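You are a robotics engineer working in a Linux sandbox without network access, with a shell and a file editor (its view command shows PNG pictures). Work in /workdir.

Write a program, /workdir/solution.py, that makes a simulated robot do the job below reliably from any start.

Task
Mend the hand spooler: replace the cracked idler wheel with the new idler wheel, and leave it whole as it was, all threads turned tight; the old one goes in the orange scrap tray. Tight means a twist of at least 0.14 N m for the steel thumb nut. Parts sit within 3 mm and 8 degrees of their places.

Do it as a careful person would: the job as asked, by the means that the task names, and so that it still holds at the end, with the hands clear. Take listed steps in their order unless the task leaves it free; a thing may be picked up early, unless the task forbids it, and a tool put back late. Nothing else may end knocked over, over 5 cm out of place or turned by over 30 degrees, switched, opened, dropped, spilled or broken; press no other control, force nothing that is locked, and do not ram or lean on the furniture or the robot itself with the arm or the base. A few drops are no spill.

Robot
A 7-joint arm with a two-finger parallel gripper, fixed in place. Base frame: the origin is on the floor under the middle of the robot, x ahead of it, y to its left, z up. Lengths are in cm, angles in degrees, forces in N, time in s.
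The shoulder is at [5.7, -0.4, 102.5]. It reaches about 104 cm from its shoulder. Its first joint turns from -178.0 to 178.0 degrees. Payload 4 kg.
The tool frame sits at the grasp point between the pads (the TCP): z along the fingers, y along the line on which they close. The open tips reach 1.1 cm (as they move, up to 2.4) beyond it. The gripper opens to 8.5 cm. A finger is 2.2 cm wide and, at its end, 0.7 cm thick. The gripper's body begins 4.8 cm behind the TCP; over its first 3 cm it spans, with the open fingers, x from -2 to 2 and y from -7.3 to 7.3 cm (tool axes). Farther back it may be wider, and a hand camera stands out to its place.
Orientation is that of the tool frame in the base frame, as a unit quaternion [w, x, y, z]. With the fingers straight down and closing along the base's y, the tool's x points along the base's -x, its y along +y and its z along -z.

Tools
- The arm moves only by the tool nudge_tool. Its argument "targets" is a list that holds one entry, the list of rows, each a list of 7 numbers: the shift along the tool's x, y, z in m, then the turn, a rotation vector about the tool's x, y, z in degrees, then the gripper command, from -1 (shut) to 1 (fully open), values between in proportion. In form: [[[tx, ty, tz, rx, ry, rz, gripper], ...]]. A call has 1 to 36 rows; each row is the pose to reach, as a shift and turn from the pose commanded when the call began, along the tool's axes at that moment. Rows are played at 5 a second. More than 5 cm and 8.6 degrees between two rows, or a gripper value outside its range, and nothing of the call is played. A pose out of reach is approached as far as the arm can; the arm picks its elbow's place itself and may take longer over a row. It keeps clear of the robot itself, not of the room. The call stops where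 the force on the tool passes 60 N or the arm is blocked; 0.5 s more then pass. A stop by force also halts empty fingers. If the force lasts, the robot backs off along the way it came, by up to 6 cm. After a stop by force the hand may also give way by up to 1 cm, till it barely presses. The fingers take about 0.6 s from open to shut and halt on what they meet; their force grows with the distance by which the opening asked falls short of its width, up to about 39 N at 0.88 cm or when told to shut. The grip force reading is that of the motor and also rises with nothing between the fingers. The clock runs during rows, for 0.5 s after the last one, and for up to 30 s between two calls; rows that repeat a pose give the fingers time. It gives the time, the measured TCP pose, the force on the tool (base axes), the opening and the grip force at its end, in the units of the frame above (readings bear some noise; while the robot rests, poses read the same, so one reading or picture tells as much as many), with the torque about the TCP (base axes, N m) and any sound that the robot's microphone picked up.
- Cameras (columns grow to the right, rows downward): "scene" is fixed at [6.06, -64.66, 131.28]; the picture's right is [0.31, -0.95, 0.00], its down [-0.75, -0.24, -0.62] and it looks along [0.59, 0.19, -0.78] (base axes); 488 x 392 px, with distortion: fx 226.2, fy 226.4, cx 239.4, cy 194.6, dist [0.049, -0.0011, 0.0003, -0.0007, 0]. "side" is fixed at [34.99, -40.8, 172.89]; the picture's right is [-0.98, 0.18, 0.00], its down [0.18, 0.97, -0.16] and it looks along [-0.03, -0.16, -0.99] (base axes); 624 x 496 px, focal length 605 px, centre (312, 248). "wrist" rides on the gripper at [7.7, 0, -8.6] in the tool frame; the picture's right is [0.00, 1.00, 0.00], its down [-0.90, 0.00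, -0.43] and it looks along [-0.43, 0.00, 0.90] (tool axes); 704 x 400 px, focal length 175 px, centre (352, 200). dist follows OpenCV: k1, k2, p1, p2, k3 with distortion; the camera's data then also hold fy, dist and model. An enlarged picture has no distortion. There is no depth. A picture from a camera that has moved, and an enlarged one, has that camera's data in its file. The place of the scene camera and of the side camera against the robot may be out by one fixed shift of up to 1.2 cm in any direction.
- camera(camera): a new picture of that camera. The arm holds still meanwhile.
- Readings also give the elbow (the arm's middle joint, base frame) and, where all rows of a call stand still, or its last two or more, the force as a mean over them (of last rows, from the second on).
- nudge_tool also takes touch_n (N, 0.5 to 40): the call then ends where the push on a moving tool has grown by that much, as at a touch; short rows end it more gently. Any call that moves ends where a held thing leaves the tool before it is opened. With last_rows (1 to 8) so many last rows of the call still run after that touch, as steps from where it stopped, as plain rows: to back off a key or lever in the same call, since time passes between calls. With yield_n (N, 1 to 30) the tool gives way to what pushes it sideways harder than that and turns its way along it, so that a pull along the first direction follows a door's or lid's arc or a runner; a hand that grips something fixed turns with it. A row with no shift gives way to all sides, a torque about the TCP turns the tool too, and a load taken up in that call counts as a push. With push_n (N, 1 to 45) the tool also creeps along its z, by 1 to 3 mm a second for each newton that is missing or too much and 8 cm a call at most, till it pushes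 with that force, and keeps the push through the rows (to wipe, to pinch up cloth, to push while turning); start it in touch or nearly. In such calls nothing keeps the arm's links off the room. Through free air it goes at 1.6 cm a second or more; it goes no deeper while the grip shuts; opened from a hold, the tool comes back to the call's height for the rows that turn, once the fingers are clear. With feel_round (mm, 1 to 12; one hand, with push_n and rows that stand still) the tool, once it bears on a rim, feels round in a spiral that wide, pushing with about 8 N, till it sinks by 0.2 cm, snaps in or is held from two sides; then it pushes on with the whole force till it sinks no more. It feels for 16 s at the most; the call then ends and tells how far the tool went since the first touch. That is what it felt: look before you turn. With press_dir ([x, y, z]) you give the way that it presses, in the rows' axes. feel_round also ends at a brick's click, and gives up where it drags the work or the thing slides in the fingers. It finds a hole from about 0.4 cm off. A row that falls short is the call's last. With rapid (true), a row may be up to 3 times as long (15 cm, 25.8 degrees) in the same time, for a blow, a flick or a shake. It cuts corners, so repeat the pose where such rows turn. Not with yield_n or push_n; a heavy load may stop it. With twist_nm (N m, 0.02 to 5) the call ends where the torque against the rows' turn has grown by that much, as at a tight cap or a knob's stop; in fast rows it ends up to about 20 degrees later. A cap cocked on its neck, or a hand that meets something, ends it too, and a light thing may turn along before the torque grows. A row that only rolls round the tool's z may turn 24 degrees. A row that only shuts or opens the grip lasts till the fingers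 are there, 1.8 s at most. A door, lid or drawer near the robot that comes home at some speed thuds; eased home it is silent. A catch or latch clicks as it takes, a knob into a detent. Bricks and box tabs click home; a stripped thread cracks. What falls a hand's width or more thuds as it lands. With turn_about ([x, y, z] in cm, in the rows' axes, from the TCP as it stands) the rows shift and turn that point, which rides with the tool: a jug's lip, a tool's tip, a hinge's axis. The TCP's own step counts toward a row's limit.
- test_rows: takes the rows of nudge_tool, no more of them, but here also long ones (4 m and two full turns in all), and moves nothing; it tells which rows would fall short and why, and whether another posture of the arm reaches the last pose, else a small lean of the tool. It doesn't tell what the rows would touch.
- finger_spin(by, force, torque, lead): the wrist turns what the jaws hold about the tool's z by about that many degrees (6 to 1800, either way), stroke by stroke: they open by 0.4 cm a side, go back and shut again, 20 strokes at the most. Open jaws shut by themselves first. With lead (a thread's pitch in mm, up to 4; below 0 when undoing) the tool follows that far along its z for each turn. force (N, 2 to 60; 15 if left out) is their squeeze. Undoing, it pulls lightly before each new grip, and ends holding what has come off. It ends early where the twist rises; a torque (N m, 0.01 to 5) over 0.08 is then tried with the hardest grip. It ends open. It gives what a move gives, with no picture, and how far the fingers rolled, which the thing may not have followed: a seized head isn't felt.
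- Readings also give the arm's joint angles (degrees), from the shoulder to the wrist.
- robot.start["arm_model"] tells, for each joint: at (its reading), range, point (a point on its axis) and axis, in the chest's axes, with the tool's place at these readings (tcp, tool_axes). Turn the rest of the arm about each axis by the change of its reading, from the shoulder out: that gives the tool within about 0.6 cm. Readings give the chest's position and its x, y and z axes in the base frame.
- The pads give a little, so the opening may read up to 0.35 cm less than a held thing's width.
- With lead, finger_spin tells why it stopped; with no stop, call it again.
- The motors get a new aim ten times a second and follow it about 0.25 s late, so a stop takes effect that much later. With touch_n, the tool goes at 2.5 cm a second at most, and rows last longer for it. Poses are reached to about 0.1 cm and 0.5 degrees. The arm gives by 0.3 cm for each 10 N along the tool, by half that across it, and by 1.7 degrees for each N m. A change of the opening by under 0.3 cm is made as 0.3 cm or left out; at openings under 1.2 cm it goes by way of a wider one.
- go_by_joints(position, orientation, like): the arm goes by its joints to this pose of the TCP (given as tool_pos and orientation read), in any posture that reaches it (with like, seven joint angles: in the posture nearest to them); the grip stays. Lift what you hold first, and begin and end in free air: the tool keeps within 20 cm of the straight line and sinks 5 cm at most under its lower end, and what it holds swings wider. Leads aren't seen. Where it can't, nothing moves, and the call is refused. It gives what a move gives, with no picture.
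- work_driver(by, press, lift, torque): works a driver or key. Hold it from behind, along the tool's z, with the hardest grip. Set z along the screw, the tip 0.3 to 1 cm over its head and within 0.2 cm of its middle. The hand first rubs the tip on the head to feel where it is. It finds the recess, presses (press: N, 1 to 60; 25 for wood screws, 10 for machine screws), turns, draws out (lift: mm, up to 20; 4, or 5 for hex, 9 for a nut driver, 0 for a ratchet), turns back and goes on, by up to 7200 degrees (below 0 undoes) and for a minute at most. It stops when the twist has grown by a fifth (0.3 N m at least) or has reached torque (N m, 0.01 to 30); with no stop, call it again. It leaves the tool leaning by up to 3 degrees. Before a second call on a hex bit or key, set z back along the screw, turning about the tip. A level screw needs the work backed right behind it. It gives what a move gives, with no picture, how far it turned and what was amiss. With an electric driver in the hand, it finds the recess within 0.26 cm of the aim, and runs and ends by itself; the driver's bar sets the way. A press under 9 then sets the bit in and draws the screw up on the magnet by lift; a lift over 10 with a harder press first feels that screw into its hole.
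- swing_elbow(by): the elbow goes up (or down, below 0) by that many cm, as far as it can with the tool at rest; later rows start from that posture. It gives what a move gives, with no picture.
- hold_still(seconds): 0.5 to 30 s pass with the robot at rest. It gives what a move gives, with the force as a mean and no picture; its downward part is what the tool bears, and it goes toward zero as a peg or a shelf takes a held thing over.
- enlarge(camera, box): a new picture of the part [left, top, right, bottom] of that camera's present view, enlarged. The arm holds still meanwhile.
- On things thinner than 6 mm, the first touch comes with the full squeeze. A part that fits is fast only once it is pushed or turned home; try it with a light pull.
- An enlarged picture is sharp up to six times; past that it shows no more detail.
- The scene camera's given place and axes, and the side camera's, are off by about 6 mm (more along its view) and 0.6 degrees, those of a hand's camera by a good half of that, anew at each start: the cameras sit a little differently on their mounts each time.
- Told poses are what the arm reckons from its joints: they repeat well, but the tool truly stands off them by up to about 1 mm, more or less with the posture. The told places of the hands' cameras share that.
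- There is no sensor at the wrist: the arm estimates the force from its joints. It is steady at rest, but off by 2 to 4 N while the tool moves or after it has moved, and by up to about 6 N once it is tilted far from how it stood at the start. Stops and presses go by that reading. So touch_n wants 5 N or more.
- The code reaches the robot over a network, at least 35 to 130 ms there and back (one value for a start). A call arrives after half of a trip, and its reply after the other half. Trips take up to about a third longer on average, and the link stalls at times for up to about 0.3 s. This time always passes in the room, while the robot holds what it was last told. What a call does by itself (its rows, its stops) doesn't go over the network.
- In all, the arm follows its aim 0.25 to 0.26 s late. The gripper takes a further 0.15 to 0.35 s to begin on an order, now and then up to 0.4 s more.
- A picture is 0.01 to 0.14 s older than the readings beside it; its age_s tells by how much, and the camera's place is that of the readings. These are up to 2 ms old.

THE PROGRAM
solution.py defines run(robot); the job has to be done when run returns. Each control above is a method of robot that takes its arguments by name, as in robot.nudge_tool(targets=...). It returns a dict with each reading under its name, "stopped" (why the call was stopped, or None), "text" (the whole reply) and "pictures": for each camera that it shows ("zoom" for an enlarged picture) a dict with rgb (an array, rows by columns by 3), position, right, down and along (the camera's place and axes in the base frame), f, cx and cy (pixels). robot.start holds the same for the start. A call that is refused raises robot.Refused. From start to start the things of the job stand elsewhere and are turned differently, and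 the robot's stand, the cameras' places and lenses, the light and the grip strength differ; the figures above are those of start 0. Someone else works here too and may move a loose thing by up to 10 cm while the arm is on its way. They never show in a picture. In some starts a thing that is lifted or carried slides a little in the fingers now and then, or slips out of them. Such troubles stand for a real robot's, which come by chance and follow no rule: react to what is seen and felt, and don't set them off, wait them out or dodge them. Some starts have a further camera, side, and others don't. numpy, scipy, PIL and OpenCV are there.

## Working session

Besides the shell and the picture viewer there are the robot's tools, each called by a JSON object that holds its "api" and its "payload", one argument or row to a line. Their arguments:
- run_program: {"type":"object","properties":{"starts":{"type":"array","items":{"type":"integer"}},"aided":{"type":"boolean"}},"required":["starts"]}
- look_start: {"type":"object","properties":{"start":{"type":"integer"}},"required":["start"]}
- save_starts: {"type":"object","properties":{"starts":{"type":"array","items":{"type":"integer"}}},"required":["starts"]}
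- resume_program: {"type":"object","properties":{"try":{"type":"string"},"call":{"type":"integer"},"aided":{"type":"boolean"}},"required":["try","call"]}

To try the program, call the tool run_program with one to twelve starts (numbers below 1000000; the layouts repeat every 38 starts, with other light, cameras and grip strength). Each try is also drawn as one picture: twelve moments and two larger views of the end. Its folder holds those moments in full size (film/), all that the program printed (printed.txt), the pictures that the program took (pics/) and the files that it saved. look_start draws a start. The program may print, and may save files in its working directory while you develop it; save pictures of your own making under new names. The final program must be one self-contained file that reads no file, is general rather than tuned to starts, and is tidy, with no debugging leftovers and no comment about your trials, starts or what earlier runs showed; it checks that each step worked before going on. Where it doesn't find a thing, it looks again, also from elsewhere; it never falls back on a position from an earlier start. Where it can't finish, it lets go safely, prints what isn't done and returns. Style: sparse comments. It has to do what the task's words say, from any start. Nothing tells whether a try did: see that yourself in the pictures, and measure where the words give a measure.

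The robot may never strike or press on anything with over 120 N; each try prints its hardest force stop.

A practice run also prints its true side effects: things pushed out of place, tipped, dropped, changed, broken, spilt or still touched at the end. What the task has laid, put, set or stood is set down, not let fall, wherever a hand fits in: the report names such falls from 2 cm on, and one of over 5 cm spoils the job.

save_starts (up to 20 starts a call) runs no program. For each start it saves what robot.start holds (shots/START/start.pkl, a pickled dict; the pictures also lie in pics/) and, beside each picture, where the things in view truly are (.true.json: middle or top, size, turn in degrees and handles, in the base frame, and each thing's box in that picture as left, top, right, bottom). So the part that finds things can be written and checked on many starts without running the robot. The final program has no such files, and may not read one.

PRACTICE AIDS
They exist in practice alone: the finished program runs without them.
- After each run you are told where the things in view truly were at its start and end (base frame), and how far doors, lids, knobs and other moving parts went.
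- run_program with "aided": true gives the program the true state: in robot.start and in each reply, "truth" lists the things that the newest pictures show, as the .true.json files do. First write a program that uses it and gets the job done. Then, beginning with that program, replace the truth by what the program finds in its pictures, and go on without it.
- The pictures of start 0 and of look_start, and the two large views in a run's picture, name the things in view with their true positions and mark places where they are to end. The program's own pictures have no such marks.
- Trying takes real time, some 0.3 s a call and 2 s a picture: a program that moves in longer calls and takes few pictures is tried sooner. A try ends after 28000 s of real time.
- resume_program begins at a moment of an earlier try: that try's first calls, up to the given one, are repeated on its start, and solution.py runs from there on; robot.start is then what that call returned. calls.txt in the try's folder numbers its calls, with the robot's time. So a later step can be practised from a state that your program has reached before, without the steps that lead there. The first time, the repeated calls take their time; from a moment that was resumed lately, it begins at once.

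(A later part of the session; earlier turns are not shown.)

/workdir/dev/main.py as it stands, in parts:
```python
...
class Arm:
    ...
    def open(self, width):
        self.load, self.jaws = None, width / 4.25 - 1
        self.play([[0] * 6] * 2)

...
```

{"api": "run_program", "payload": {
  "starts": [3,4,5,6,7,8,9,10,11,12,13,14],
  "aided": true
}}

```text
start 3: the program ran to its end; ended at 580 s after 142 calls; force stops 0; side effects: none; picture: runs/016_start3/film.png
truly, at the start (base frame, cm): hand spooler middle [22.2, -49.9, 76.4], turned 127.0 degrees; new idler wheel middle [2.2, -43.1, 74.6], turned 10.0 degrees; steel thumb nut middle [21.1, -48.4, 78.9], turned 127.0 degrees; cracked idler wheel middle [21.1, -48.4, 77.4], turned 127.0 degrees; tray top [50.0, -53.7, 74.4], turned -180.0 degrees; lace spire middle [-9.0, -44.7, 78.9], turned -180.0 degrees; lace fence middle [-21.0, -41.9, 76.8], turned -180.0 degrees; lace fence middle [-21.0, -45.7, 76.8], turned -180.0 degrees; lace fence middle [-21.0, -49.5, 76.8], turned -180.0 degrees; tall lace wall middle [-21.0, -57.2, 81.1], turned -180.0 degrees; lace roof middle [-8.5, -58.7, 77.3], turned -90.0 degrees; lace fence middle [-21.0, -53.3, 76.8], turned -180.0 degrees; bobbin pulley middle [19.0, -45.6, 77.5], turned to 0.0 degrees (shut 0.0, open 360.0); tall lace wall middle [-21.0, -61.0, 81.1], turned -180.0 degrees; narrow panel holder middle [-21.0, -55.2, 74.9], turned 180.0 degrees; tall lace wall middle [-21.0, -64.8, 81.1], turned -180.0 degrees
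truly, at the end (base frame, cm): hand spooler middle [22.2, -49.8, 76.4], turned 127.0 degrees; new idler wheel middle [21.1, -48.4, 77.4], turned -174.0 degrees; steel thumb nut middle [21.1, -48.4, 78.9], turned -123.0 degrees; cracked idler wheel middle [50.1, -53.8, 75.0], turned -90.0 degrees; tray top [50.0, -53.7, 74.4], turned -180.0 degrees; bobbin pulley middle [19.0, -45.6, 77.5], turned to -0.0 degrees (shut 0.0, open 360.0); crank wheel middle [24.9, -53.5, 77.4], turned to -0.0 degrees (shut 0.0, open 360.0); hand spooler leaflet middle [22.9, -80.4, 87.3], turned 169.0 degrees; lace spire middle [-9.0, -44.7, 78.9], turned -180.0 degrees; orange scrap tray middle [50.0, -53.7, 75.0], turned -180.0 degrees; lace roof middle [-8.5, -58.7, 77.3], turned -90.0 degrees; narrow panel holder middle [-21.0, -55.2, 74.9], turned 180.0 degrees
truly, parts that move: bobbin pulley turns from 0 (shut) to 360 (open) degrees: 0 at the start, 0 to 0 on the way, -0 at the end; crank wheel turns from 0 (shut) to 360 (open) degrees: 0 at the start, 0 to 0 on the way, -0 at the end
The spooler is mended.

start 4: the program ran to its end; ended at 595 s after 163 calls; force stops 0; side effects: none; picture: runs/016_start4/film.png
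truly, at the start (base frame, cm): hand spooler middle [21.8, -55.8, 76.4], turned -152.0 degrees; new idler wheel middle [18.3, -71.6, 74.6], turned -55.0 degrees; steel thumb nut middle [20.2, -56.7, 78.9], turned -152.0 degrees; cracked idler wheel middle [20.2, -56.7, 77.4], turned -152.0 degrees; tray top [40.0, -63.7, 74.4], turned 180.0 degrees; lace spire middle [-19.0, -54.7, 78.9], turned 180.0 degrees; bobbin pulley middle [17.1, -58.3, 77.5], turned to 0.0 degrees (shut 0.0, open 360.0); lace fence middle [-31.0, -51.9, 76.8], turned -180.0 degrees; crank wheel middle [25.8, -53.7, 77.4], turned to 0.0 degrees (shut 0.0, open 360.0)
truly, at the end (base frame, cm): hand spooler middle [21.8, -55.9, 76.4], turned -152.0 degrees; new idler wheel middle [20.2, -56.7, 77.4], turned -77.0 degrees; steel thumb nut middle [20.2, -56.7, 78.9], turned -70.0 degrees; cracked idler wheel middle [40.1, -63.8, 75.0], turned -90.0 degrees; tray top [40.0, -63.7, 74.4], turned 180.0 degrees; bobbin pulley middle [17.1, -58.4, 77.5], turned to -0.0 degrees (shut 0.0, open 360.0); crank wheel middle [25.8, -53.7, 77.4], turned to -0.0 degrees (shut 0.0, open 360.0); orange scrap tray middle [40.0, -63.7, 75.0], turned 180.0 degrees; hand spooler leaflet middle [27.5, -94.0, 87.3], turned 162.0 degrees; lace spire middle [-19.0, -54.7, 78.9], turned 180.0 degrees; lace roof middle [-18.5, -68.7, 77.3], turned -90.0 degrees
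truly, parts that move: bobbin pulley turns from 0 (shut) to 360 (open) degrees: 0 at the start, 0 to 0 on the way, -0 at the end; crank wheel turns from 0 (shut) to 360 (open) degrees: 0 at the start, 0 to 0 on the way, -0 at the end
AGAIN the new wheel sat askew in the fingers
The spooler is mended.

start 5: the program ran to its end; ended at 587 s after 145 calls; force stops 0; side effects: none; picture: runs/016_start5/film.png
truly, at the start (base frame, cm): hand spooler middle [59.6, -39.8, 76.4], turned -115.0 degrees; new idler wheel middle [30.1, -43.0, 74.6], turned -21.0 degrees; steel thumb nut middle [58.8, -41.5, 78.9], turned -115.0 degrees; cracked idler wheel middle [58.8, -41.5, 77.4], turned -115.0 degrees; tray top [69.8, -20.3, 74.4], turned -135.0 degrees; lace spire middle [21.7, -55.6, 78.9], turned -135.0 degrees; lace fence middle [11.2, -62.2, 76.8], turned -135.0 degrees; lace fence middle [13.9, -64.8, 76.8], turned -135.0 degrees; lace fence middle [16.6, -67.5, 76.8], turned -135.0 degrees; tall lace wall middle [22.1, -73.0, 81.1], turned -135.0 degrees; lace roof middle [32.0, -65.2, 77.3], turned -45.0 degrees; lace fence middle [19.3, -70.2, 76.8], turned -135.0 degrees; tall lace wall middle [24.8, -75.7, 81.1], turned -135.0 degrees; narrow panel holder middle [20.6, -71.6, 74.9], turned -135.0 degrees
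truly, at the end (base frame, cm): hand spooler middle [59.6, -39.8, 76.4], turned -115.0 degrees; new idler wheel middle [58.8, -41.5, 77.4], turned -55.0 degrees; steel thumb nut middle [58.8, -41.5, 78.9], turned -134.0 degrees; cracked idler wheel middle [69.8, -20.3, 75.0], turned 133.0 degrees; tray top [69.9, -20.3, 74.4], turned -135.0 degrees; bobbin pulley middle [57.3, -44.6, 77.5], turned to 0.0 degrees (shut 0.0, open 360.0); crank wheel middle [61.5, -35.7, 77.4], turned to 0.0 degrees (shut 0.0, open 360.0); hand spooler leaflet middle [80.3, -56.8, 87.3], turned -121.0 degrees; orange scrap tray middle [69.9, -20.3, 75.0], turned -135.0 degrees; lace roof middle [32.0, -65.2, 77.3], turned -45.0 degrees; lace spire middle [21.7, -55.6, 78.9], turned -135.0 degrees
truly, parts that move: crank wheel turns from 0 (shut) to 360 (open) degrees: 0 at the start, 0 to 0 on the way, 0 at the end; bobbin pulley turns from 0 (shut) to 360 (open) degrees: 0 at the start, 0 to 0 on the way, 0 at the end
The spooler is mended.

start 6: the program ran to its end; ended at 580 s after 143 calls; force stops 0; side effects: none; picture: runs/016_start6/film.png
truly, at the start (base frame, cm): hand spooler middle [25.4, -53.1, 76.4], turned -175.0 degrees; new idler wheel middle [4.8, -49.6, 74.6], turned 83.0 degrees; steel thumb nut middle [23.7, -53.2, 78.9], turned -175.0 degrees; cracked idler wheel middle [23.7, -53.2, 77.4], turned -175.0 degrees; tray top [45.0, -53.7, 74.4], turned 180.0 degrees; crank wheel middle [30.0, -52.7, 77.4], turned to 0.0 degrees (shut 0.0, open 360.0); bobbin pulley middle [20.2, -53.5, 77.5], turned to 0.0 degrees (shut 0.0, open 360.0); orange scrap tray middle [45.0, -53.7, 75.0], turned 180.0 degrees; hand spooler leaflet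 middle [15.9, -76.2, 87.3], turned 166.0 degrees
truly, at the end (base frame, cm): hand spooler middle [25.4, -53.1, 76.4], turned -175.0 degrees; new idler wheel middle [23.6, -53.2, 77.4], turned -162.0 degrees; steel thumb nut middle [23.7, -53.3, 78.9], turned 108.0 degrees; cracked idler wheel middle [45.1, -53.7, 75.0], turned 85.0 degrees; tray top [45.1, -53.8, 74.4], turned 180.0 degrees; bobbin pulley middle [20.2, -53.5, 77.5], turned to 0.0 degrees (shut 0.0, open 360.0); crank wheel middle [30.0, -52.7, 77.4], turned to -0.0 degrees (shut 0.0, open 360.0); hand spooler leaflet middle [15.9, -76.2, 87.3], turned 166.0 degrees; orange scrap tray middle [45.1, -53.8, 75.0], turned 180.0 degrees; lace roof middle [-13.5, -58.7, 77.3], turned -90.0 degrees; lace spire middle [-14.0, -44.7, 78.9], turned 180.0 degrees
truly, parts that move: crank wheel turns from 0 (shut) to 360 (open) degrees: 0 at the start, 0 to 0 on the way, -0 at the end; bobbin pulley turns from 0 (shut) to 360 (open) degrees: 0 at the start, 0 to 0 on the way, 0 at the end
The spooler is mended.

start 7: the program ran to its end; ended at 607 s after 172 calls; force stops 0; side effects: none; picture: runs/016_start7/film.png
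truly, at the start (base frame, cm): hand spooler middle [17.8, -57.6, 76.4], turned 168.0 degrees; new idler wheel middle [26.5, -75.5, 74.6], turned -91.0 degrees; steel thumb nut middle [16.0, -57.2, 78.9], turned 168.0 degrees; cracked idler wheel middle [16.0, -57.2, 77.4], turned 168.0 degrees; tray top [35.0, -63.7, 74.4], turned 180.0 degrees; crank wheel middle [22.3, -58.5, 77.4], turned to 0.0 degrees (shut 0.0, open 360.0); bobbin pulley middle [12.6, -56.5, 77.5], turned to 0.0 degrees (shut 0.0, open 360.0); orange scrap tray middle [35.0, -63.7, 75.0], turned 180.0 degrees
truly, at the end (base frame, cm): hand spooler middle [17.8, -57.6, 76.4], turned 168.0 degrees; new idler wheel middle [16.0, -57.2, 77.4], turned 178.0 degrees; steel thumb nut middle [16.0, -57.2, 78.9], turned 168.0 degrees; cracked idler wheel middle [35.0, -63.7, 75.0], turned -75.0 degrees; tray top [35.0, -63.7, 74.4], turned 180.0 degrees; bobbin pulley middle [12.6, -56.5, 77.5], turned to -0.0 degrees (shut 0.0, open 360.0); crank wheel middle [22.3, -58.5, 77.4], turned to 0.0 degrees (shut 0.0, open 360.0); orange scrap tray middle [35.0, -63.7, 75.0], turned 180.0 degrees; hand spooler leaflet middle [12.2, -92.0, 87.3], turned 180.0 degrees; lace spire middle [-24.0, -54.7, 78.9], turned 180.0 degrees; lace roof middle [-23.5, -68.7, 77.3], turned -90.0 degrees
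truly, parts that move: crank wheel turns from 0 (shut) to 360 (open) degrees: 0 at the start, 0 to 0 on the way, 0 at the end; bobbin pulley turns from 0 (shut) to 360 (open) degrees: 0 at the start, 0 to 0 on the way, -0 at the end
AGAIN the fingers met something at the new wheel
AGAIN the new wheel sat askew in the fingers
The spooler is mended.

start 8: the program ran to its end; ended at 571 s after 143 calls; force stops 0; side effects: none; picture: runs/016_start8/film.png
truly, at the start (base frame, cm): hand spooler middle [63.7, -33.1, 76.4], turned -106.0 degrees; new idler wheel middle [44.8, -51.9, 74.6], turned -5.0 degrees; steel thumb nut middle [63.2, -34.8, 78.9], turned -106.0 degrees; cracked idler wheel middle [63.2, -34.8, 77.4], turned -106.0 degrees; tray top [76.9, -20.3, 74.4], turned -135.0 degrees; crank wheel middle [65.0, -28.7, 77.4], turned to 0.0 degrees (shut 0.0, open 360.0); orange scrap tray middle [76.9, -20.3, 75.0], turned -135.0 degrees
truly, at the end (base frame, cm): hand spooler middle [63.7, -33.1, 76.4], turned -106.0 degrees; new idler wheel middle [63.2, -34.9, 77.4], turned -51.0 degrees; steel thumb nut middle [63.2, -34.8, 78.9], turned -76.0 degrees; cracked idler wheel middle [77.0, -20.4, 75.0], turned -32.0 degrees; tray top [76.9, -20.3, 74.4], turned -135.0 degrees; bobbin pulley middle [62.3, -38.2, 77.5], turned to -0.0 degrees (shut 0.0, open 360.0); crank wheel middle [65.0, -28.7, 77.4], turned to -0.0 degrees (shut 0.0, open 360.0); orange scrap tray middle [76.9, -20.3, 75.0], turned -135.0 degrees; hand spooler leaflet middle [90.0, -48.6, 87.3], turned -125.0 degrees; lace roof middle [39.0, -65.2, 77.3], turned -45.0 degrees; lace spire middle [28.8, -55.7, 78.9], turned -135.0 degrees
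truly, parts that move: crank wheel turns from 0 (shut) to 360 (open) degrees: 0 at the start, 0 to 0 on the way, -0 at the end; bobbin pulley turns from 0 (shut) to 360 (open) degrees: 0 at the start, 0 to 0 on the way, -0 at the end
The spooler is mended.

start 9: the program ran to its end; ended at 604 s after 146 calls; force stops 0; side effects: none; picture: runs/016_start9/film.png
truly, at the start (base frame, cm): hand spooler middle [22.9, -50.1, 76.4], turned -156.0 degrees; new idler wheel middle [1.7, -50.8, 74.6], turned 86.0 degrees; steel thumb nut middle [21.3, -50.8, 78.9], turned -156.0 degrees; cracked idler wheel middle [21.3, -50.8, 77.4], turned -156.0 degrees; tray top [25.6, -65.5, 74.4], turned -100.0 degrees; bobbin pulley middle [18.1, -52.2, 77.5], turned to 0.0 degrees (shut 0.0, open 360.0); crank wheel middle [27.1, -48.3, 77.4], turned to 0.0 degrees (shut 0.0, open 360.0); orange scrap tray middle [25.6, -65.5, 75.0], turned -100.0 degrees
truly, at the end (base frame, cm): hand spooler middle [22.9, -50.1, 76.4], turned -156.0 degrees; new idler wheel middle [21.2, -50.8, 77.4], turned 60.0 degrees; steel thumb nut middle [21.2, -50.8, 78.9], turned -25.0 degrees; cracked idler wheel middle [25.5, -65.5, 75.0], turned 169.0 degrees; tray top [25.6, -65.5, 74.4], turned -100.0 degrees; bobbin pulley middle [18.1, -52.2, 77.5], turned to -0.0 degrees (shut 0.0, open 360.0); crank wheel middle [27.1, -48.3, 77.4], turned to -0.0 degrees (shut 0.0, open 360.0); orange scrap tray middle [25.6, -65.5, 75.0], turned -100.0 degrees; hand spooler leaflet middle [19.4, -85.6, 87.3], turned 180.0 degrees; lace spire middle [-19.0, -49.7, 78.9], turned 180.0 degrees; lace roof middle [-18.5, -63.7, 77.3], turned -90.0 degrees
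truly, parts that move: bobbin pulley turns from 0 (shut) to 360 (open) degrees: 0 at the start, 0 to 0 on the way, -0 at the end; crank wheel turns from 0 (shut) to 360 (open) degrees: 0 at the start, 0 to 0 on the way, -0 at the end
The spooler is mended.

start 10: the program ran to its end; ended at 618 s after 158 calls; force stops 0; side effects: none; picture: runs/016_start10/film.png
truly, at the start (base frame, cm): hand spooler middle [38.1, -27.6, 76.4], turned -129.0 degrees; new idler wheel middle [28.5, -42.5, 74.6], turned -168.0 degrees; steel thumb nut middle [37.0, -29.0, 78.9], turned -129.0 degrees; cracked idler wheel middle [37.0, -29.0, 77.4], turned -129.0 degrees; tray top [55.6, -13.2, 74.4], turned -135.0 degrees; crank wheel middle [41.0, -24.0, 77.4], turned to 0.0 degrees (shut 0.0, open 360.0); orange scrap tray middle [55.6, -13.2, 75.0], turned -135.0 degrees; bobbin pulley middle [34.8, -31.7, 77.5], turned to 0.0 degrees (shut 0.0, open 360.0); hand spooler leaflet middle [56.6, -47.1, 87.3], turned -131.0 degrees
truly, at the end (base frame, cm): hand spooler middle [38.1, -27.6, 76.4], turned -129.0 degrees; new idler wheel middle [37.0, -29.0, 77.4], turned 123.0 degrees; steel thumb nut middle [37.0, -29.0, 78.9], turned -125.0 degrees; cracked idler wheel middle [55.8, -13.2, 75.0], turned -45.0 degrees; tray top [55.7, -13.3, 74.4], turned -135.0 degrees; bobbin pulley middle [34.8, -31.7, 77.5], turned to -0.0 degrees (shut 0.0, open 360.0); crank wheel middle [41.0, -24.0, 77.4], turned to 0.0 degrees (shut 0.0, open 360.0); hand spooler leaflet middle [56.6, -47.1, 87.3], turned -131.0 degrees; orange scrap tray middle [55.7, -13.3, 75.0], turned -135.0 degrees; lace roof middle [17.8, -58.1, 77.3], turned -45.0 degrees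; lace spire middle [7.6, -48.6, 78.9], turned -135.0 degrees
truly, parts that move: crank wheel turns from 0 (shut) to 360 (open) degrees: 0 at the start, 0 to 0 on the way, 0 at the end; bobbin pulley turns from 0 (shut) to 360 (open) degrees: 0 at the start, 0 to 0 on the way, -0 at the end
AGAIN the thumb nut is no longer where it was
The spooler is mended.

start 11: the program ran to its end; ended at 590 s after 155 calls; force stops 0; side effects: none; picture: runs/016_start11/film.png
truly, at the start (base frame, cm): hand spooler middle [36.9, -48.3, 76.4], turned -162.0 degrees; new idler wheel middle [18.5, -50.0, 74.6], turned 18.0 degrees; steel thumb nut middle [35.2, -48.9, 78.9], turned -162.0 degrees; cracked idler wheel middle [35.2, -48.9, 77.4], turned -162.0 degrees; tray top [31.0, -63.6, 74.4], turned -158.0 degrees; lace spire middle [-9.0, -44.7, 78.9], turned 180.0 degrees; lace roof middle [-8.5, -58.7, 77.3], turned -90.0 degrees; tall lace wall middle [-21.0, -57.2, 81.1], turned -180.0 degrees; tall lace wall middle [-21.0, -61.0, 81.1], turned -180.0 degrees; lace fence middle [-21.0, -45.7, 76.8], turned -180.0 degrees; lace fence middle [-21.0, -49.5, 76.8], turned -180.0 degrees; lace fence middle [-21.0, -41.9, 76.8], turned -180.0 degrees; lace fence middle [-21.0, -53.3, 76.8], turned -180.0 degrees; tall lace wall middle [-21.0, -64.8, 81.1], turned -180.0 degrees; narrow panel holder middle [-21.0, -55.2, 74.9], turned 180.0 degrees; tall lace wall middle [-21.0, -68.6, 81.1], turned -180.0 degrees
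truly, at the end (base frame, cm): hand spooler middle [36.9, -48.3, 76.4], turned -162.0 degrees; new idler wheel middle [35.2, -48.9, 77.4], turned -60.0 degrees; steel thumb nut middle [35.2, -48.9, 78.9], turned -1.0 degrees; cracked idler wheel middle [31.0, -63.6, 75.0], turned 127.0 degrees; tray top [31.0, -63.6, 74.4], turned -158.0 degrees; bobbin pulley middle [31.9, -50.0, 77.5], turned to 0.0 degrees (shut 0.0, open 360.0); crank wheel middle [41.3, -46.9, 77.4], turned to 0.0 degrees (shut 0.0, open 360.0); orange scrap tray middle [31.0, -63.6, 75.0], turned -158.0 degrees; hand spooler leaflet middle [29.5, -86.0, 87.3], turned -169.0 degrees
truly, parts that move: bobbin pulley turns from 0 (shut) to 360 (open) degrees: 0 at the start, 0 to 0 on the way, 0 at the end; crank wheel turns from 0 (shut) to 360 (open) degrees: 0 at the start, 0 to 0 on the way, 0 at the end
AGAIN the new wheel is no longer where it was
The spooler is mended.

start 12: the program ran to its end; ended at 590 s after 143 calls; force stops 0; side effects: none; picture: runs/016_start12/film.png
truly, at the start (base frame, cm): hand spooler middle [20.9, -63.7, 76.4], turned -152.0 degrees; new idler wheel middle [13.8, -47.0, 74.6], turned 72.0 degrees; steel thumb nut middle [19.3, -64.6, 78.9], turned -152.0 degrees; cracked idler wheel middle [19.3, -64.6, 77.4], turned -152.0 degrees; tray top [45.0, -58.7, 74.4], turned -180.0 degrees; lace spire middle [-14.0, -49.7, 78.9], turned -180.0 degrees; lace fence middle [-26.0, -46.9, 76.8], turned -180.0 degrees; lace fence middle [-26.0, -50.7, 76.8], turned -180.0 degrees; lace fence middle [-26.0, -54.5, 76.8], turned -180.0 degrees; tall lace wall middle [-26.0, -62.2, 81.1], turned -180.0 degrees; lace fence middle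 [-26.0, -58.3, 76.8], turned -180.0 degrees; lace roof middle [-13.5, -63.7, 77.3], turned -90.0 degrees; tall lace wall middle [-26.0, -66.0, 81.1], turned -180.0 degrees; narrow panel holder middle [-26.0, -60.2, 74.9], turned 180.0 degrees; tall lace wall middle [-26.0, -69.8, 81.1], turned -180.0 degrees
truly, at the end (base frame, cm): hand spooler middle [20.9, -63.8, 76.4], turned -152.0 degrees; new idler wheel middle [19.3, -64.6, 77.4], turned -1.0 degrees; steel thumb nut middle [19.3, -64.6, 78.9], turned -171.0 degrees; cracked idler wheel middle [45.1, -58.6, 75.0], turned 90.0 degrees; tray top [45.0, -58.7, 74.4], turned -180.0 degrees; bobbin pulley middle [16.3, -66.2, 77.5], turned to 0.0 degrees (shut 0.0, open 360.0); crank wheel middle [25.0, -61.6, 77.4], turned to -0.0 degrees (shut 0.0, open 360.0); hand spooler leaflet middle [35.6, -89.6, 87.3], turned -177.0 degrees; orange scrap tray middle [45.0, -58.7, 75.0], turned -180.0 degrees; lace roof middle [-13.5, -63.7, 77.3], turned -90.0 degrees; lace spire middle [-14.0, -49.7, 78.9], turned -180.0 degrees
truly, parts that move: crank wheel turns from 0 (shut) to 360 (open) degrees: 0 at the start, 0 to 0 on the way, -0 at the end; bobbin pulley turns from 0 (shut) to 360 (open) degrees: 0 at the start, 0 to 0 on the way, 0 at the end
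The spooler is mended.

start 13: the program ran to its end; ended at 603 s after 146 calls; force stops 0; side effects: none; picture: runs/016_start13/film.png
truly, at the start (base frame, cm): hand spooler middle [43.6, -34.1, 76.4], turned 179.0 degrees; new idler wheel middle [33.7, -52.6, 74.6], turned 8.0 degrees; steel thumb nut middle [41.8, -34.1, 78.9], turned 179.0 degrees; cracked idler wheel middle [41.8, -34.1, 77.4], turned 179.0 degrees; tray top [62.7, -20.3, 74.4], turned -135.0 degrees; bobbin pulley middle [38.3, -34.0, 77.5], turned to 0.0 degrees (shut 0.0, open 360.0); lace spire middle [14.6, -55.6, 78.9], turned -135.0 degrees; crank wheel middle [48.2, -34.2, 77.4], turned to 0.0 degrees (shut 0.0, open 360.0); lace roof middle [24.9, -65.2, 77.3], turned -45.0 degrees; lace fence middle [4.2, -62.2, 76.8], turned -135.0 degrees; lace fence middle [6.9, -64.8, 76.8], turned -135.0 degrees; tall lace wall middle [15.0, -73.0, 81.1], turned -135.0 degrees; lace fence middle [9.5, -67.5, 76.8], turned -135.0 degrees
truly, at the end (base frame, cm): hand spooler middle [43.5, -34.1, 76.4], turned 179.0 degrees; new idler wheel middle [41.7, -34.1, 77.4], turned -124.0 degrees; steel thumb nut middle [41.7, -34.1, 78.9], turned 69.0 degrees; cracked idler wheel middle [62.8, -20.3, 75.0], turned -45.0 degrees; tray top [62.8, -20.3, 74.4], turned -135.0 degrees; bobbin pulley middle [38.3, -34.0, 77.5], turned to 0.0 degrees (shut 0.0, open 360.0); crank wheel middle [48.1, -34.2, 77.4], turned to 0.0 degrees (shut 0.0, open 360.0); hand spooler leaflet middle [60.8, -54.0, 87.3], turned -125.0 degrees; orange scrap tray middle [62.8, -20.3, 75.0], turned -135.0 degrees; lace spire middle [14.6, -55.6, 78.9], turned -135.0 degrees; lace roof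 middle [24.9, -65.2, 77.3], turned -45.0 degrees
truly, parts that move: bobbin pulley turns from 0 (shut) to 360 (open) degrees: 0 at the start, 0 to 0 on the way, 0 at the end; crank wheel turns from 0 (shut) to 360 (open) degrees: 0 at the start, 0 to 0 on the way, 0 at the end
The spooler is mended.

start 14: the program ran to its end; ended at 506 s after 224 calls; force stops 0; side effects: none; picture: runs/016_start14/film.png
truly, at the start (base frame, cm): hand spooler middle [43.6, -46.3, 76.4], turned -129.0 degrees; new idler wheel middle [24.4, -47.5, 74.6], turned -57.0 degrees; steel thumb nut middle [42.4, -47.7, 78.9], turned -129.0 degrees; cracked idler wheel middle [42.4, -47.7, 77.4], turned -129.0 degrees; tray top [57.3, -32.3, 74.4], turned 63.0 degrees; crank wheel middle [46.5, -42.7, 77.4], turned to 0.0 degrees (shut 0.0, open 360.0); bobbin pulley middle [40.2, -50.4, 77.5], turned to 0.0 degrees (shut 0.0, open 360.0); lace spire middle [18.2, -59.2, 78.9], turned -135.0 degrees; orange scrap tray middle [57.3, -32.3, 75.0], turned 63.0 degrees; hand spooler leaflet middle [60.5, -59.2, 87.3], turned -130.0 degrees; lace roof middle [28.4, -68.7, 77.3], turned -45.0 degrees
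truly, at the end (base frame, cm): hand spooler middle [43.4, -46.1, 76.4], turned -130.0 degrees; new idler wheel middle [28.7, -45.7, 74.6], turned -61.0 degrees; steel thumb nut middle [44.7, -29.6, 74.8], turned -135.0 degrees; cracked idler wheel middle [57.4, -32.3, 75.0], turned 153.0 degrees; tray top [57.4, -32.3, 74.4], turned 63.0 degrees; bobbin pulley middle [40.0, -50.2, 77.5], turned to 0.0 degrees (shut 0.0, open 360.0); lace spire middle [18.2, -59.2, 78.9], turned -135.0 degrees; crank wheel middle [46.3, -42.6, 77.4], turned to -0.0 degrees (shut 0.0, open 360.0); lace roof middle [28.4, -68.7, 77.3], turned -45.0 degrees; lace fence middle [7.7, -65.7, 76.8], turned -135.0 degrees; lace fence middle [10.4, -68.4, 76.8], turned -135.0 degrees; lace fence middle [13.1, -71.1, 76.8], turned -135.0 degrees; lace fence middle [15.8, -73.8, 76.8], turned -135.0 degrees; tall lace wall middle [18.5, -76.5, 81.1], turned -135.0 degrees; hand spooler leaflet middle [60.5, -59.2, 87.3], turned -130.0 degrees; narrow panel holder middle [17.1, -75.1, 74.9], turned -135.0 degrees
truly, parts that move: crank wheel turns from 0 (shut) to 360 (open) degrees: 0 at the start, 0 to 0 on the way, -0 at the end; bobbin pulley turns from 0 (shut) to 360 (open) degrees: 0 at the start, 0 to 0 on the way, 0 at the end
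AGAIN the new wheel is not home
AGAIN the new wheel is not home
AGAIN the new wheel is not home
AGAIN the new wheel is not home
AGAIN the new wheel is not home
AGAIN the new wheel sat askew in the fingers
Stopped: the new wheel sat askew in the fingers. Not done: fitting the new wheel, putting the nut back on, tightening the nut.
```

```bash
cd /workdir; cut -c1-250 runs/016_start14/log.txt | sed -n '/== fit_new/,$p' | grep -v "   face\|^tyre" | sed -e 's/ j3 [-0-9]* j7 [-0-9]*//' -e 's/stopped in row.*as much[a-z ]*/STOP/' | sed -n '11,30p'; grep -h "^wheel\|^in hand" runs/016_start14/log.txt | cut -c1-90 | tail -22
```

```text
      t335.3 [ 24.36 -47.43  76.25] h-60.3 l0.3 w4.39 F[0.8, -1.4, 0.4]    
      t337.2 [ 24.35 -47.42  85.28] h-60.3 l0.3 w4.39 F[0.0, -1.2, -1.0]     new*[ 0.  -0.   1.7]t0
in hand [ 0.01 -0.01  1.1 ] [ 0.21  0.09 -0.  ] 0.98
      t340.7 [ 42.43 -47.61  85.27] h-128.8 l0.0 w4.39 F[-1.9, 0.2, -1.7]    
in hand [0.01 0.04 1.1 ] [ 0.11  0.23 -0.  ] 0.89
      t342.5 [ 42.53 -47.63  82.55] h-129.0 l0.2 w4.39 F[0.1, -0.8, -0.2]    
      t343.7 [ 42.45 -47.7   81.62] h-129.1 l0.4 w4.39 F[0.1, 0.0, -0.6]    
      t346.4 [ 42.41 -47.67  80.29] h-128.9 l0.3 w4.39 F[-0.2, -0.6, 0.6] {'touch_n': 6.0} STOP
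      t347.7 [ 42.48 -47.65  80.24] h-128.9 l0.1 w4.39 F[-0.7, 0.1, 0.2] {'touch_n': 6.0} STOP
wheel down [0.01 0.01 1.16]
      t355.4 [ 42.27 -47.48  79.04] h-129.4 l0.7 w4.39 F[-2.6, 2.9, 2.5] {'push_n': 8, 'feel_round': 2.5} stopped in row 3: it sank and bears again, or is held from t   han*[-1.8  0.   2.6]t0 new*[0.1 0.1 1.6]t1
wheel felt [-0.2   0.18 -0.04] 130.0, -280.0]
the tool went since the first touch: [-0.24, 0.17, 0.01]
chest position: [-0.02, -0.0, 102.48]
chest axes: [[1.0, 0.0, 0.0001], [0.0, 1.0, -0.0001], [-0.0001, 0.0001, 1.0]]
stopped in row 3: it sank and bears again, or is held from two sides; the commanded pose is now the measured one
      t356.7 [ 42.43 -47.59  79.  ] h-129.4 l0.7 w5.76 F[-0.3, 0.5, 0.6]     han[ 43.4 -46.1  76.4]t0 new[ 42.2 -47.5  77.4]t0
      t358.3 [ 42.39 -47.59  82.59] h-129.4 l0.5 w5.76 F[-1.2, -1.6, 0.0]    
sight new wheel <[ 42.25 -47.47  77.91] 0.0d q0.76>
wheel at [-0.18  0.18 -0.07]
in hand [0.04 0.03 0.86] [ 0.27  0.24 -0.  ] 0.88
in hand [0.05 0.04 0.85] [ 0.05  0.19 -0.  ] 0.88
wheel down [-0.04  0.02  1.77]
wheel felt [-0.03  0.06  1.15] tool's z of: [130.0, -280.0]
wheel at [-0.18  0.15 -0.07]
in hand [0.02 0.04 0.89] [-0.48  0.19  0.  ] 0.88
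in hand [0.02 0.02 0.89] [-0.53  0.29  0.  ] 0.88
wheel down [-0.01  0.08  1.8 ]
wheel felt [-0.01  0.11  1.17] ol's z of: [130.0, -280.0]
wheel at [-0.2   0.19 -0.07]
in hand [0.   0.02 0.84] [ 0.34 -0.36  0.  ] 0.91
in hand [-0.01  0.03  0.84] [ 0.27 -0.34  0.  ] 0.90
wheel down [ 0.   -0.    1.85]
wheel felt [-0.23  0.09  1.17] ol's z of: [130.0, -280.0]
wheel at [-0.25  0.2  -0.08]
in hand [-0.04  0.02  0.9 ] [-0.33  0.15  0.  ] 0.89
in hand [-0.02  0.04  0.9 ] [-0.33  0.16  0.  ] 0.89
wheel down [-0.03  0.04  1.84]
wheel felt [-0.26  0.06  1.2 ] ol's z of: [130.0, -280.0]
wheel at [-0.34 -0.1   0.97]
in hand [-0.   -0.03  1.  ] [ -2.97 -11.88   0.  ] 0.86
in hand [-0.02 -0.03  1.  ] [ -3.05 -11.97   0.  ] 0.88
```

```bash
cd /workdir; cat > lg.sh <<'EOF'
# usage: lg.sh run pattern before after
grep -v "   face\|^tyre" runs/$1/log.txt | grep -m1 -B$3 -A$4 "$2" | sed -e 's/ j3 [-0-9]* j7 [-0-9]*//' -e 's/stopped in row.*as much[a-z ]*/STOP/' -e 's/  */ /g' | cut -c1-200
EOF
bash lg.sh 016_start7 "met something" 7 0; bash lg.sh 016_start7 "askew" 16 0 | grep -v "^ t"; bash lg.sh 016_start10 "no longer" 6 0; grep -h "^wheel down\|^twist\|^mount\|^nut down" runs/016_start*/log.txt | awk '{printf "%s; ", $0} END {print ""}' | sed -e 's/  */ /g' | cut -c1-2200; grep -c "wheel felt" runs/016_*/log.txt | tr '\n' ' '
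```

```text
heading 280 4.67
 t323.7 [ 26.46 -75.48 85.32] h-79.8 l15.1 w5.28 F[-0.5, -0.3, 0.0] 
 t325.1 [ 26.46 -75.48 85.32] h-79.8 l15.1 w5.77 F[-0.5, -0.3, 0.1] 
 t326.7 [ 26.33 -75.46 78.54] h-80.0 l13.5 w5.77 F[-0.6, 0.9, 0.3] 
sight new wheel <[ 26.42 -75.43 75.09] 0.0d q0.99>
 t328.0 [ 26.27 -74.88 77.5 ] h-80.0 l13.5 w5.77 F[-0.8, 0.0, -0.3] 
 t329.4 [ 26.42 -75.23 76.18] h-80.1 l13.6 w5.81 F[-1.3, 0.0, 3.3] {'touch_n': 8.0} 
AGAIN the fingers met something at the new wheel
in hand [-0.23 0.01 1.24] [ 0.26 -13.91 0. ] 0.86
free [ 9. -66.92 73.97] 5.55
heading 290 0.01
in hand [-0.23 0.01 1.28] [ 0.16 -14.45 0. ] 0.87
set down [ 0.01 -0.03 -0.04]
AGAIN the new wheel sat askew in the fingers
sight thumb nut <[ 38.48 -43.26 75.69] 0.0d q0.98>
heading 160 1.82
 t380.8 [ 38.51 -43.29 85.28] h160.2 l0.3 w5.77 F[-1.1, 3.0, -0.2] 
 t382.0 [ 38.5 -43.3 85.27] h160.2 l0.3 w3.85 F[-1.1, 3.0, -0.2] 
 t383.6 [ 38.42 -43.24 79.15] h160.2 l0.3 w3.85 F[1.1, 3.0, 0.4] ste[ 43.8 -39.5 74.8]t0
sight thumb nut <[ 38.48 -43.26 75.69] 0.0d q0.00>
AGAIN the thumb nut is no longer where it was
mount [ 0.34 0.07 0.57 0.12 0.08 0.01 36.95 -28.96] 0.36; wheel down [-0.03 0. -0.04]; nut down [-0.04 -0.04 -0.05]; twist -17.86 0.14 -0.49; twist -17.60 0.19 -0.48; mount [ 0.04 -0.1 0.7 0.1 0.12 0.06 35.21 -48.89] 1.68; wheel down [ 0.02 0.03 -0.09]; nut down [-0.03 -0.01 -0.06]; twist -17.75 0.07 -0.67; twist -17.33 0.35 -0.51; mount [ 0.14 0.07 0.17 0.15 -0.05 -0.06 19.38 -64.56] 2.74; wheel down [ 0. -0.02 -0.06]; nut down [-0.03 0.02 -0.02]; twist -17.86 0.12 0.00; twist -17.84 0.36 -0.47; mount [ 0.39 0.14 0.84 0.11 0.1 0.05 41.68 -34.17] 1.11; wheel down [ 0.02 -0.02 -0.06]; nut down [-0.01 -0.01 -0.05]; twist -17.45 0.39 -0.65; twist -17.63 0.13 -0.41; mount [ -0.02 0.13 0.3 0.05 -0.09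 -0.02 42.43 -47.65] 0.92; wheel down [0.01 0.01 1.16]; wheel down [-0.04 0.02 1.77]; wheel down [-0.01 0.08 1.8 ]; wheel down [ 0. -0. 1.85]; wheel down [-0.03 0.04 1.84]; mount [ 0.21 -0.09 -0.01 0.76 -0.23 -0.07 21.1 -48.42] 1.10; wheel down [ 0.06 0.01 -0.03]; nut down [-0.04 0.03 -0.04]; twist -17.73 0.19 -0.26; twist -17.73 0.11 -0.25; mount [ 0.07 -0.23 0.67 -0.16 -0.13 -0.09 20.2 -56.7 ] 0.80; wheel down [-0.03 -0.03 1.21]; nut down [-0.02 -0.04 -0.05]; twist -17.62 0.06 0.00; twist -17.54 0.35 -0.58; mount [ -0.19 -0.19 0.01 0.25 0.26 0.08 58.87 -41.49] 0.66; wheel down [-0. 0.03 -0.03]; nut down [-0.03 0.02 0.03]; twist -17.27 0.03 -0.49; twist -18.04 0.13 0.00; mount [ 0.55 0.08 0.53 0.28 0.27 0.05 23.7 -53.2 ] 0.62; wheel down [ 0.02 -0.01 -0.04]; nut down [-0.01 -0.03 0.16]; twist -17.40 0.19 -0.36; twist -17.57 0.24 -0.47; mount [ 0.08 0.27 0.13 0.31 0.28 0.08 16. -57.17] 0.36; wheel down [ 0.02 -0.03 -0.04]; nut down [ 0.02 -0.01 -0.03]; twist -17.58 0.15 -0.51; twist -17.42 0.22 -0.58; mount [ 0.07 0.28 -0.62 0.09 0.1 0.04 63.23 -34.84] 2.22; wheel down [ 0.04 -0.01 0.01]; nut down [ 0.04 -0. 0.06]; twist -17.74 0.26 -0.48; twist -17.45 0.22 -0.48; mount [ -0.22 0.09 0.03 0.64 0.2 0.13 21.24 -50.83] 0.57; wheel down [-0.01 -0.02 1.17]; nut down [-0.02 -0.05 -0.02]; twist -17.70 0.15 -0.57; twist -17.41 0.34 -0.47; 
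runs/016_start10/log.txt:0 runs/016_start11/log.txt:0 runs/016_start12/log.txt:0 runs/016_start13/log.txt:0 runs/016_start14/log.txt:5 runs/016_start3/log.txt:0 runs/016_start4/log.txt:1 runs/016_start5/log.txt:0 runs/016_start6/log.txt:0 runs/016_start7/log.txt:0 runs/016_start8/log.txt:0 runs/016_start9/log.txt:1 
```

```bash
cd /workdir; cat > t4.py <<'EOF'
import re,glob,numpy as np,math
num=lambda s:[float(x) for x in re.findall(r'-?\d+\.?\d*',s)]
R={}
for f in glob.glob('runs/01[56]_*/log.txt'):
    h=0;stud=None
    for l in open(f):
        if l.startswith('      t'): 
            v=num(l); p=np.array(v[1:4]); h=math.radians(v[4])
        if l.startswith('mount'): stud=np.array(num(l)[6:8])
        if l.startswith('felt'): top=num(l)[0]; R.setdefault('felt',[]).append([top,0,0])
        if l.startswith('sight') and stud is not None:
            v=num(l); c=np.array(v[:3]); d=c[:2]-stud
            if np.hypot(*d)<0.15 and v[4]>0.6:
                R.setdefault((l.split('<')[0],round((p[2]-c[2])/3)*3),[]).append([d@[math.cos(h),math.sin(h)],d@[-math.sin(h),math.cos(h)],c[2]-top])
for k,v in R.items(): print(k,len(v),np.round(np.mean(v,0),3),np.round(np.std(v,0),3))
EOF
python3 t4.py; for s in 4 9; do bash lg.sh 016_start$s "wheel felt" 2 1 | cut -c1-120; grep "^wheel at" runs/016_start$s/log.txt; done; grep -h "^   face 1.15\|sight thumb" runs/016_start*/log.txt | grep sight | sed 's/.*q//' | sort | head -12 | tr '\n' ' '; grep -h "^crank\|^pulley" runs/016_start*/log.txt | sed -e 's/<.*q/ /' -e 's/\[.*\]//' | tr '\n' ' '
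```

```text
felt 14 [79.744  0.     0.   ] [0.018 0.    0.   ]
('sight thumb nut ', 3) 14 [-0.016 -0.003 -0.029] [0.018 0.014 0.022]
('sight thumb nut ', 0) 125 [-0.019  0.005  0.258] [0.028 0.024 0.176]
('sight cracked wheel ', 9) 14 [-0.036  0.    -1.856] [0.022 0.021 0.041]
('sight cracked wheel ', 3) 14 [-2.400e-02 -1.000e-03 -1.839e+00] [0.024 0.019 0.023]
('sight new wheel ', 3) 2 [-0.024 -0.033 -1.85 ] [0.008 0.005 0.   ]
('sight new wheel ', 6) 11 [-0.017 -0.006 -1.84 ] [0.031 0.022 0.012]
wheel down [-0.03 -0.03 1.21]
 t371.6 [ 20.24 -56.63 79.13] h-152.2 l1.2 w4.39 F[0.7, -0.7, -0.7] {'push_n': 8, 'feel_round': 2.5} stopped in row 3: i
wheel felt [ 0.06 0.09 -0.01] he tool's z of: [140.0, -290.0]
the tool went since the first touch: [0.1, 0.12, -1.22]
wheel at [ 0.02  0.   -0.07]
wheel down [-0.01 -0.02 1.17]
 t379.0 [ 21.29 -50.78 79.04] h-156.5 l0.3 w4.35 F[-0.3, -0.5, 2.7] {'push_n': 8, 'feel_round': 2.5} stopped in row 3: i
wheel felt [ 0.04 0.06 -0.06] tool's z of: [140.0, -300.0]
the tool went since the first touch: [0.05, 0.11, -1.24]
wheel at [ 0.07  0.05 -0.09]
0.00> 0.00> 0.83> 0.83> 0.83> 0.85> 0.85> 0.85> 0.86> 0.86> 0.86> 0.86> crank  0.96> pulley  0.95 9.73 crank  0.86> pulley  0.97 9.69 crank  0.94> pulley  0.83 9.66 crank  0.86> pulley  0.55 9.68 crank  0.90> pulley  0.88 9.67 crank  0.89> pulley  0.45 9.60 crank  0.92> pulley  0.97 9.70 crank  0.66> pulley  0.64 10.43 crank  0.93> pulley  0.98 9.63 crank  0.87> pulley  0.96 9.70 crank  0.67> pulley  0.74 10.44 crank  0.92> pulley  0.98 9.71 
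```

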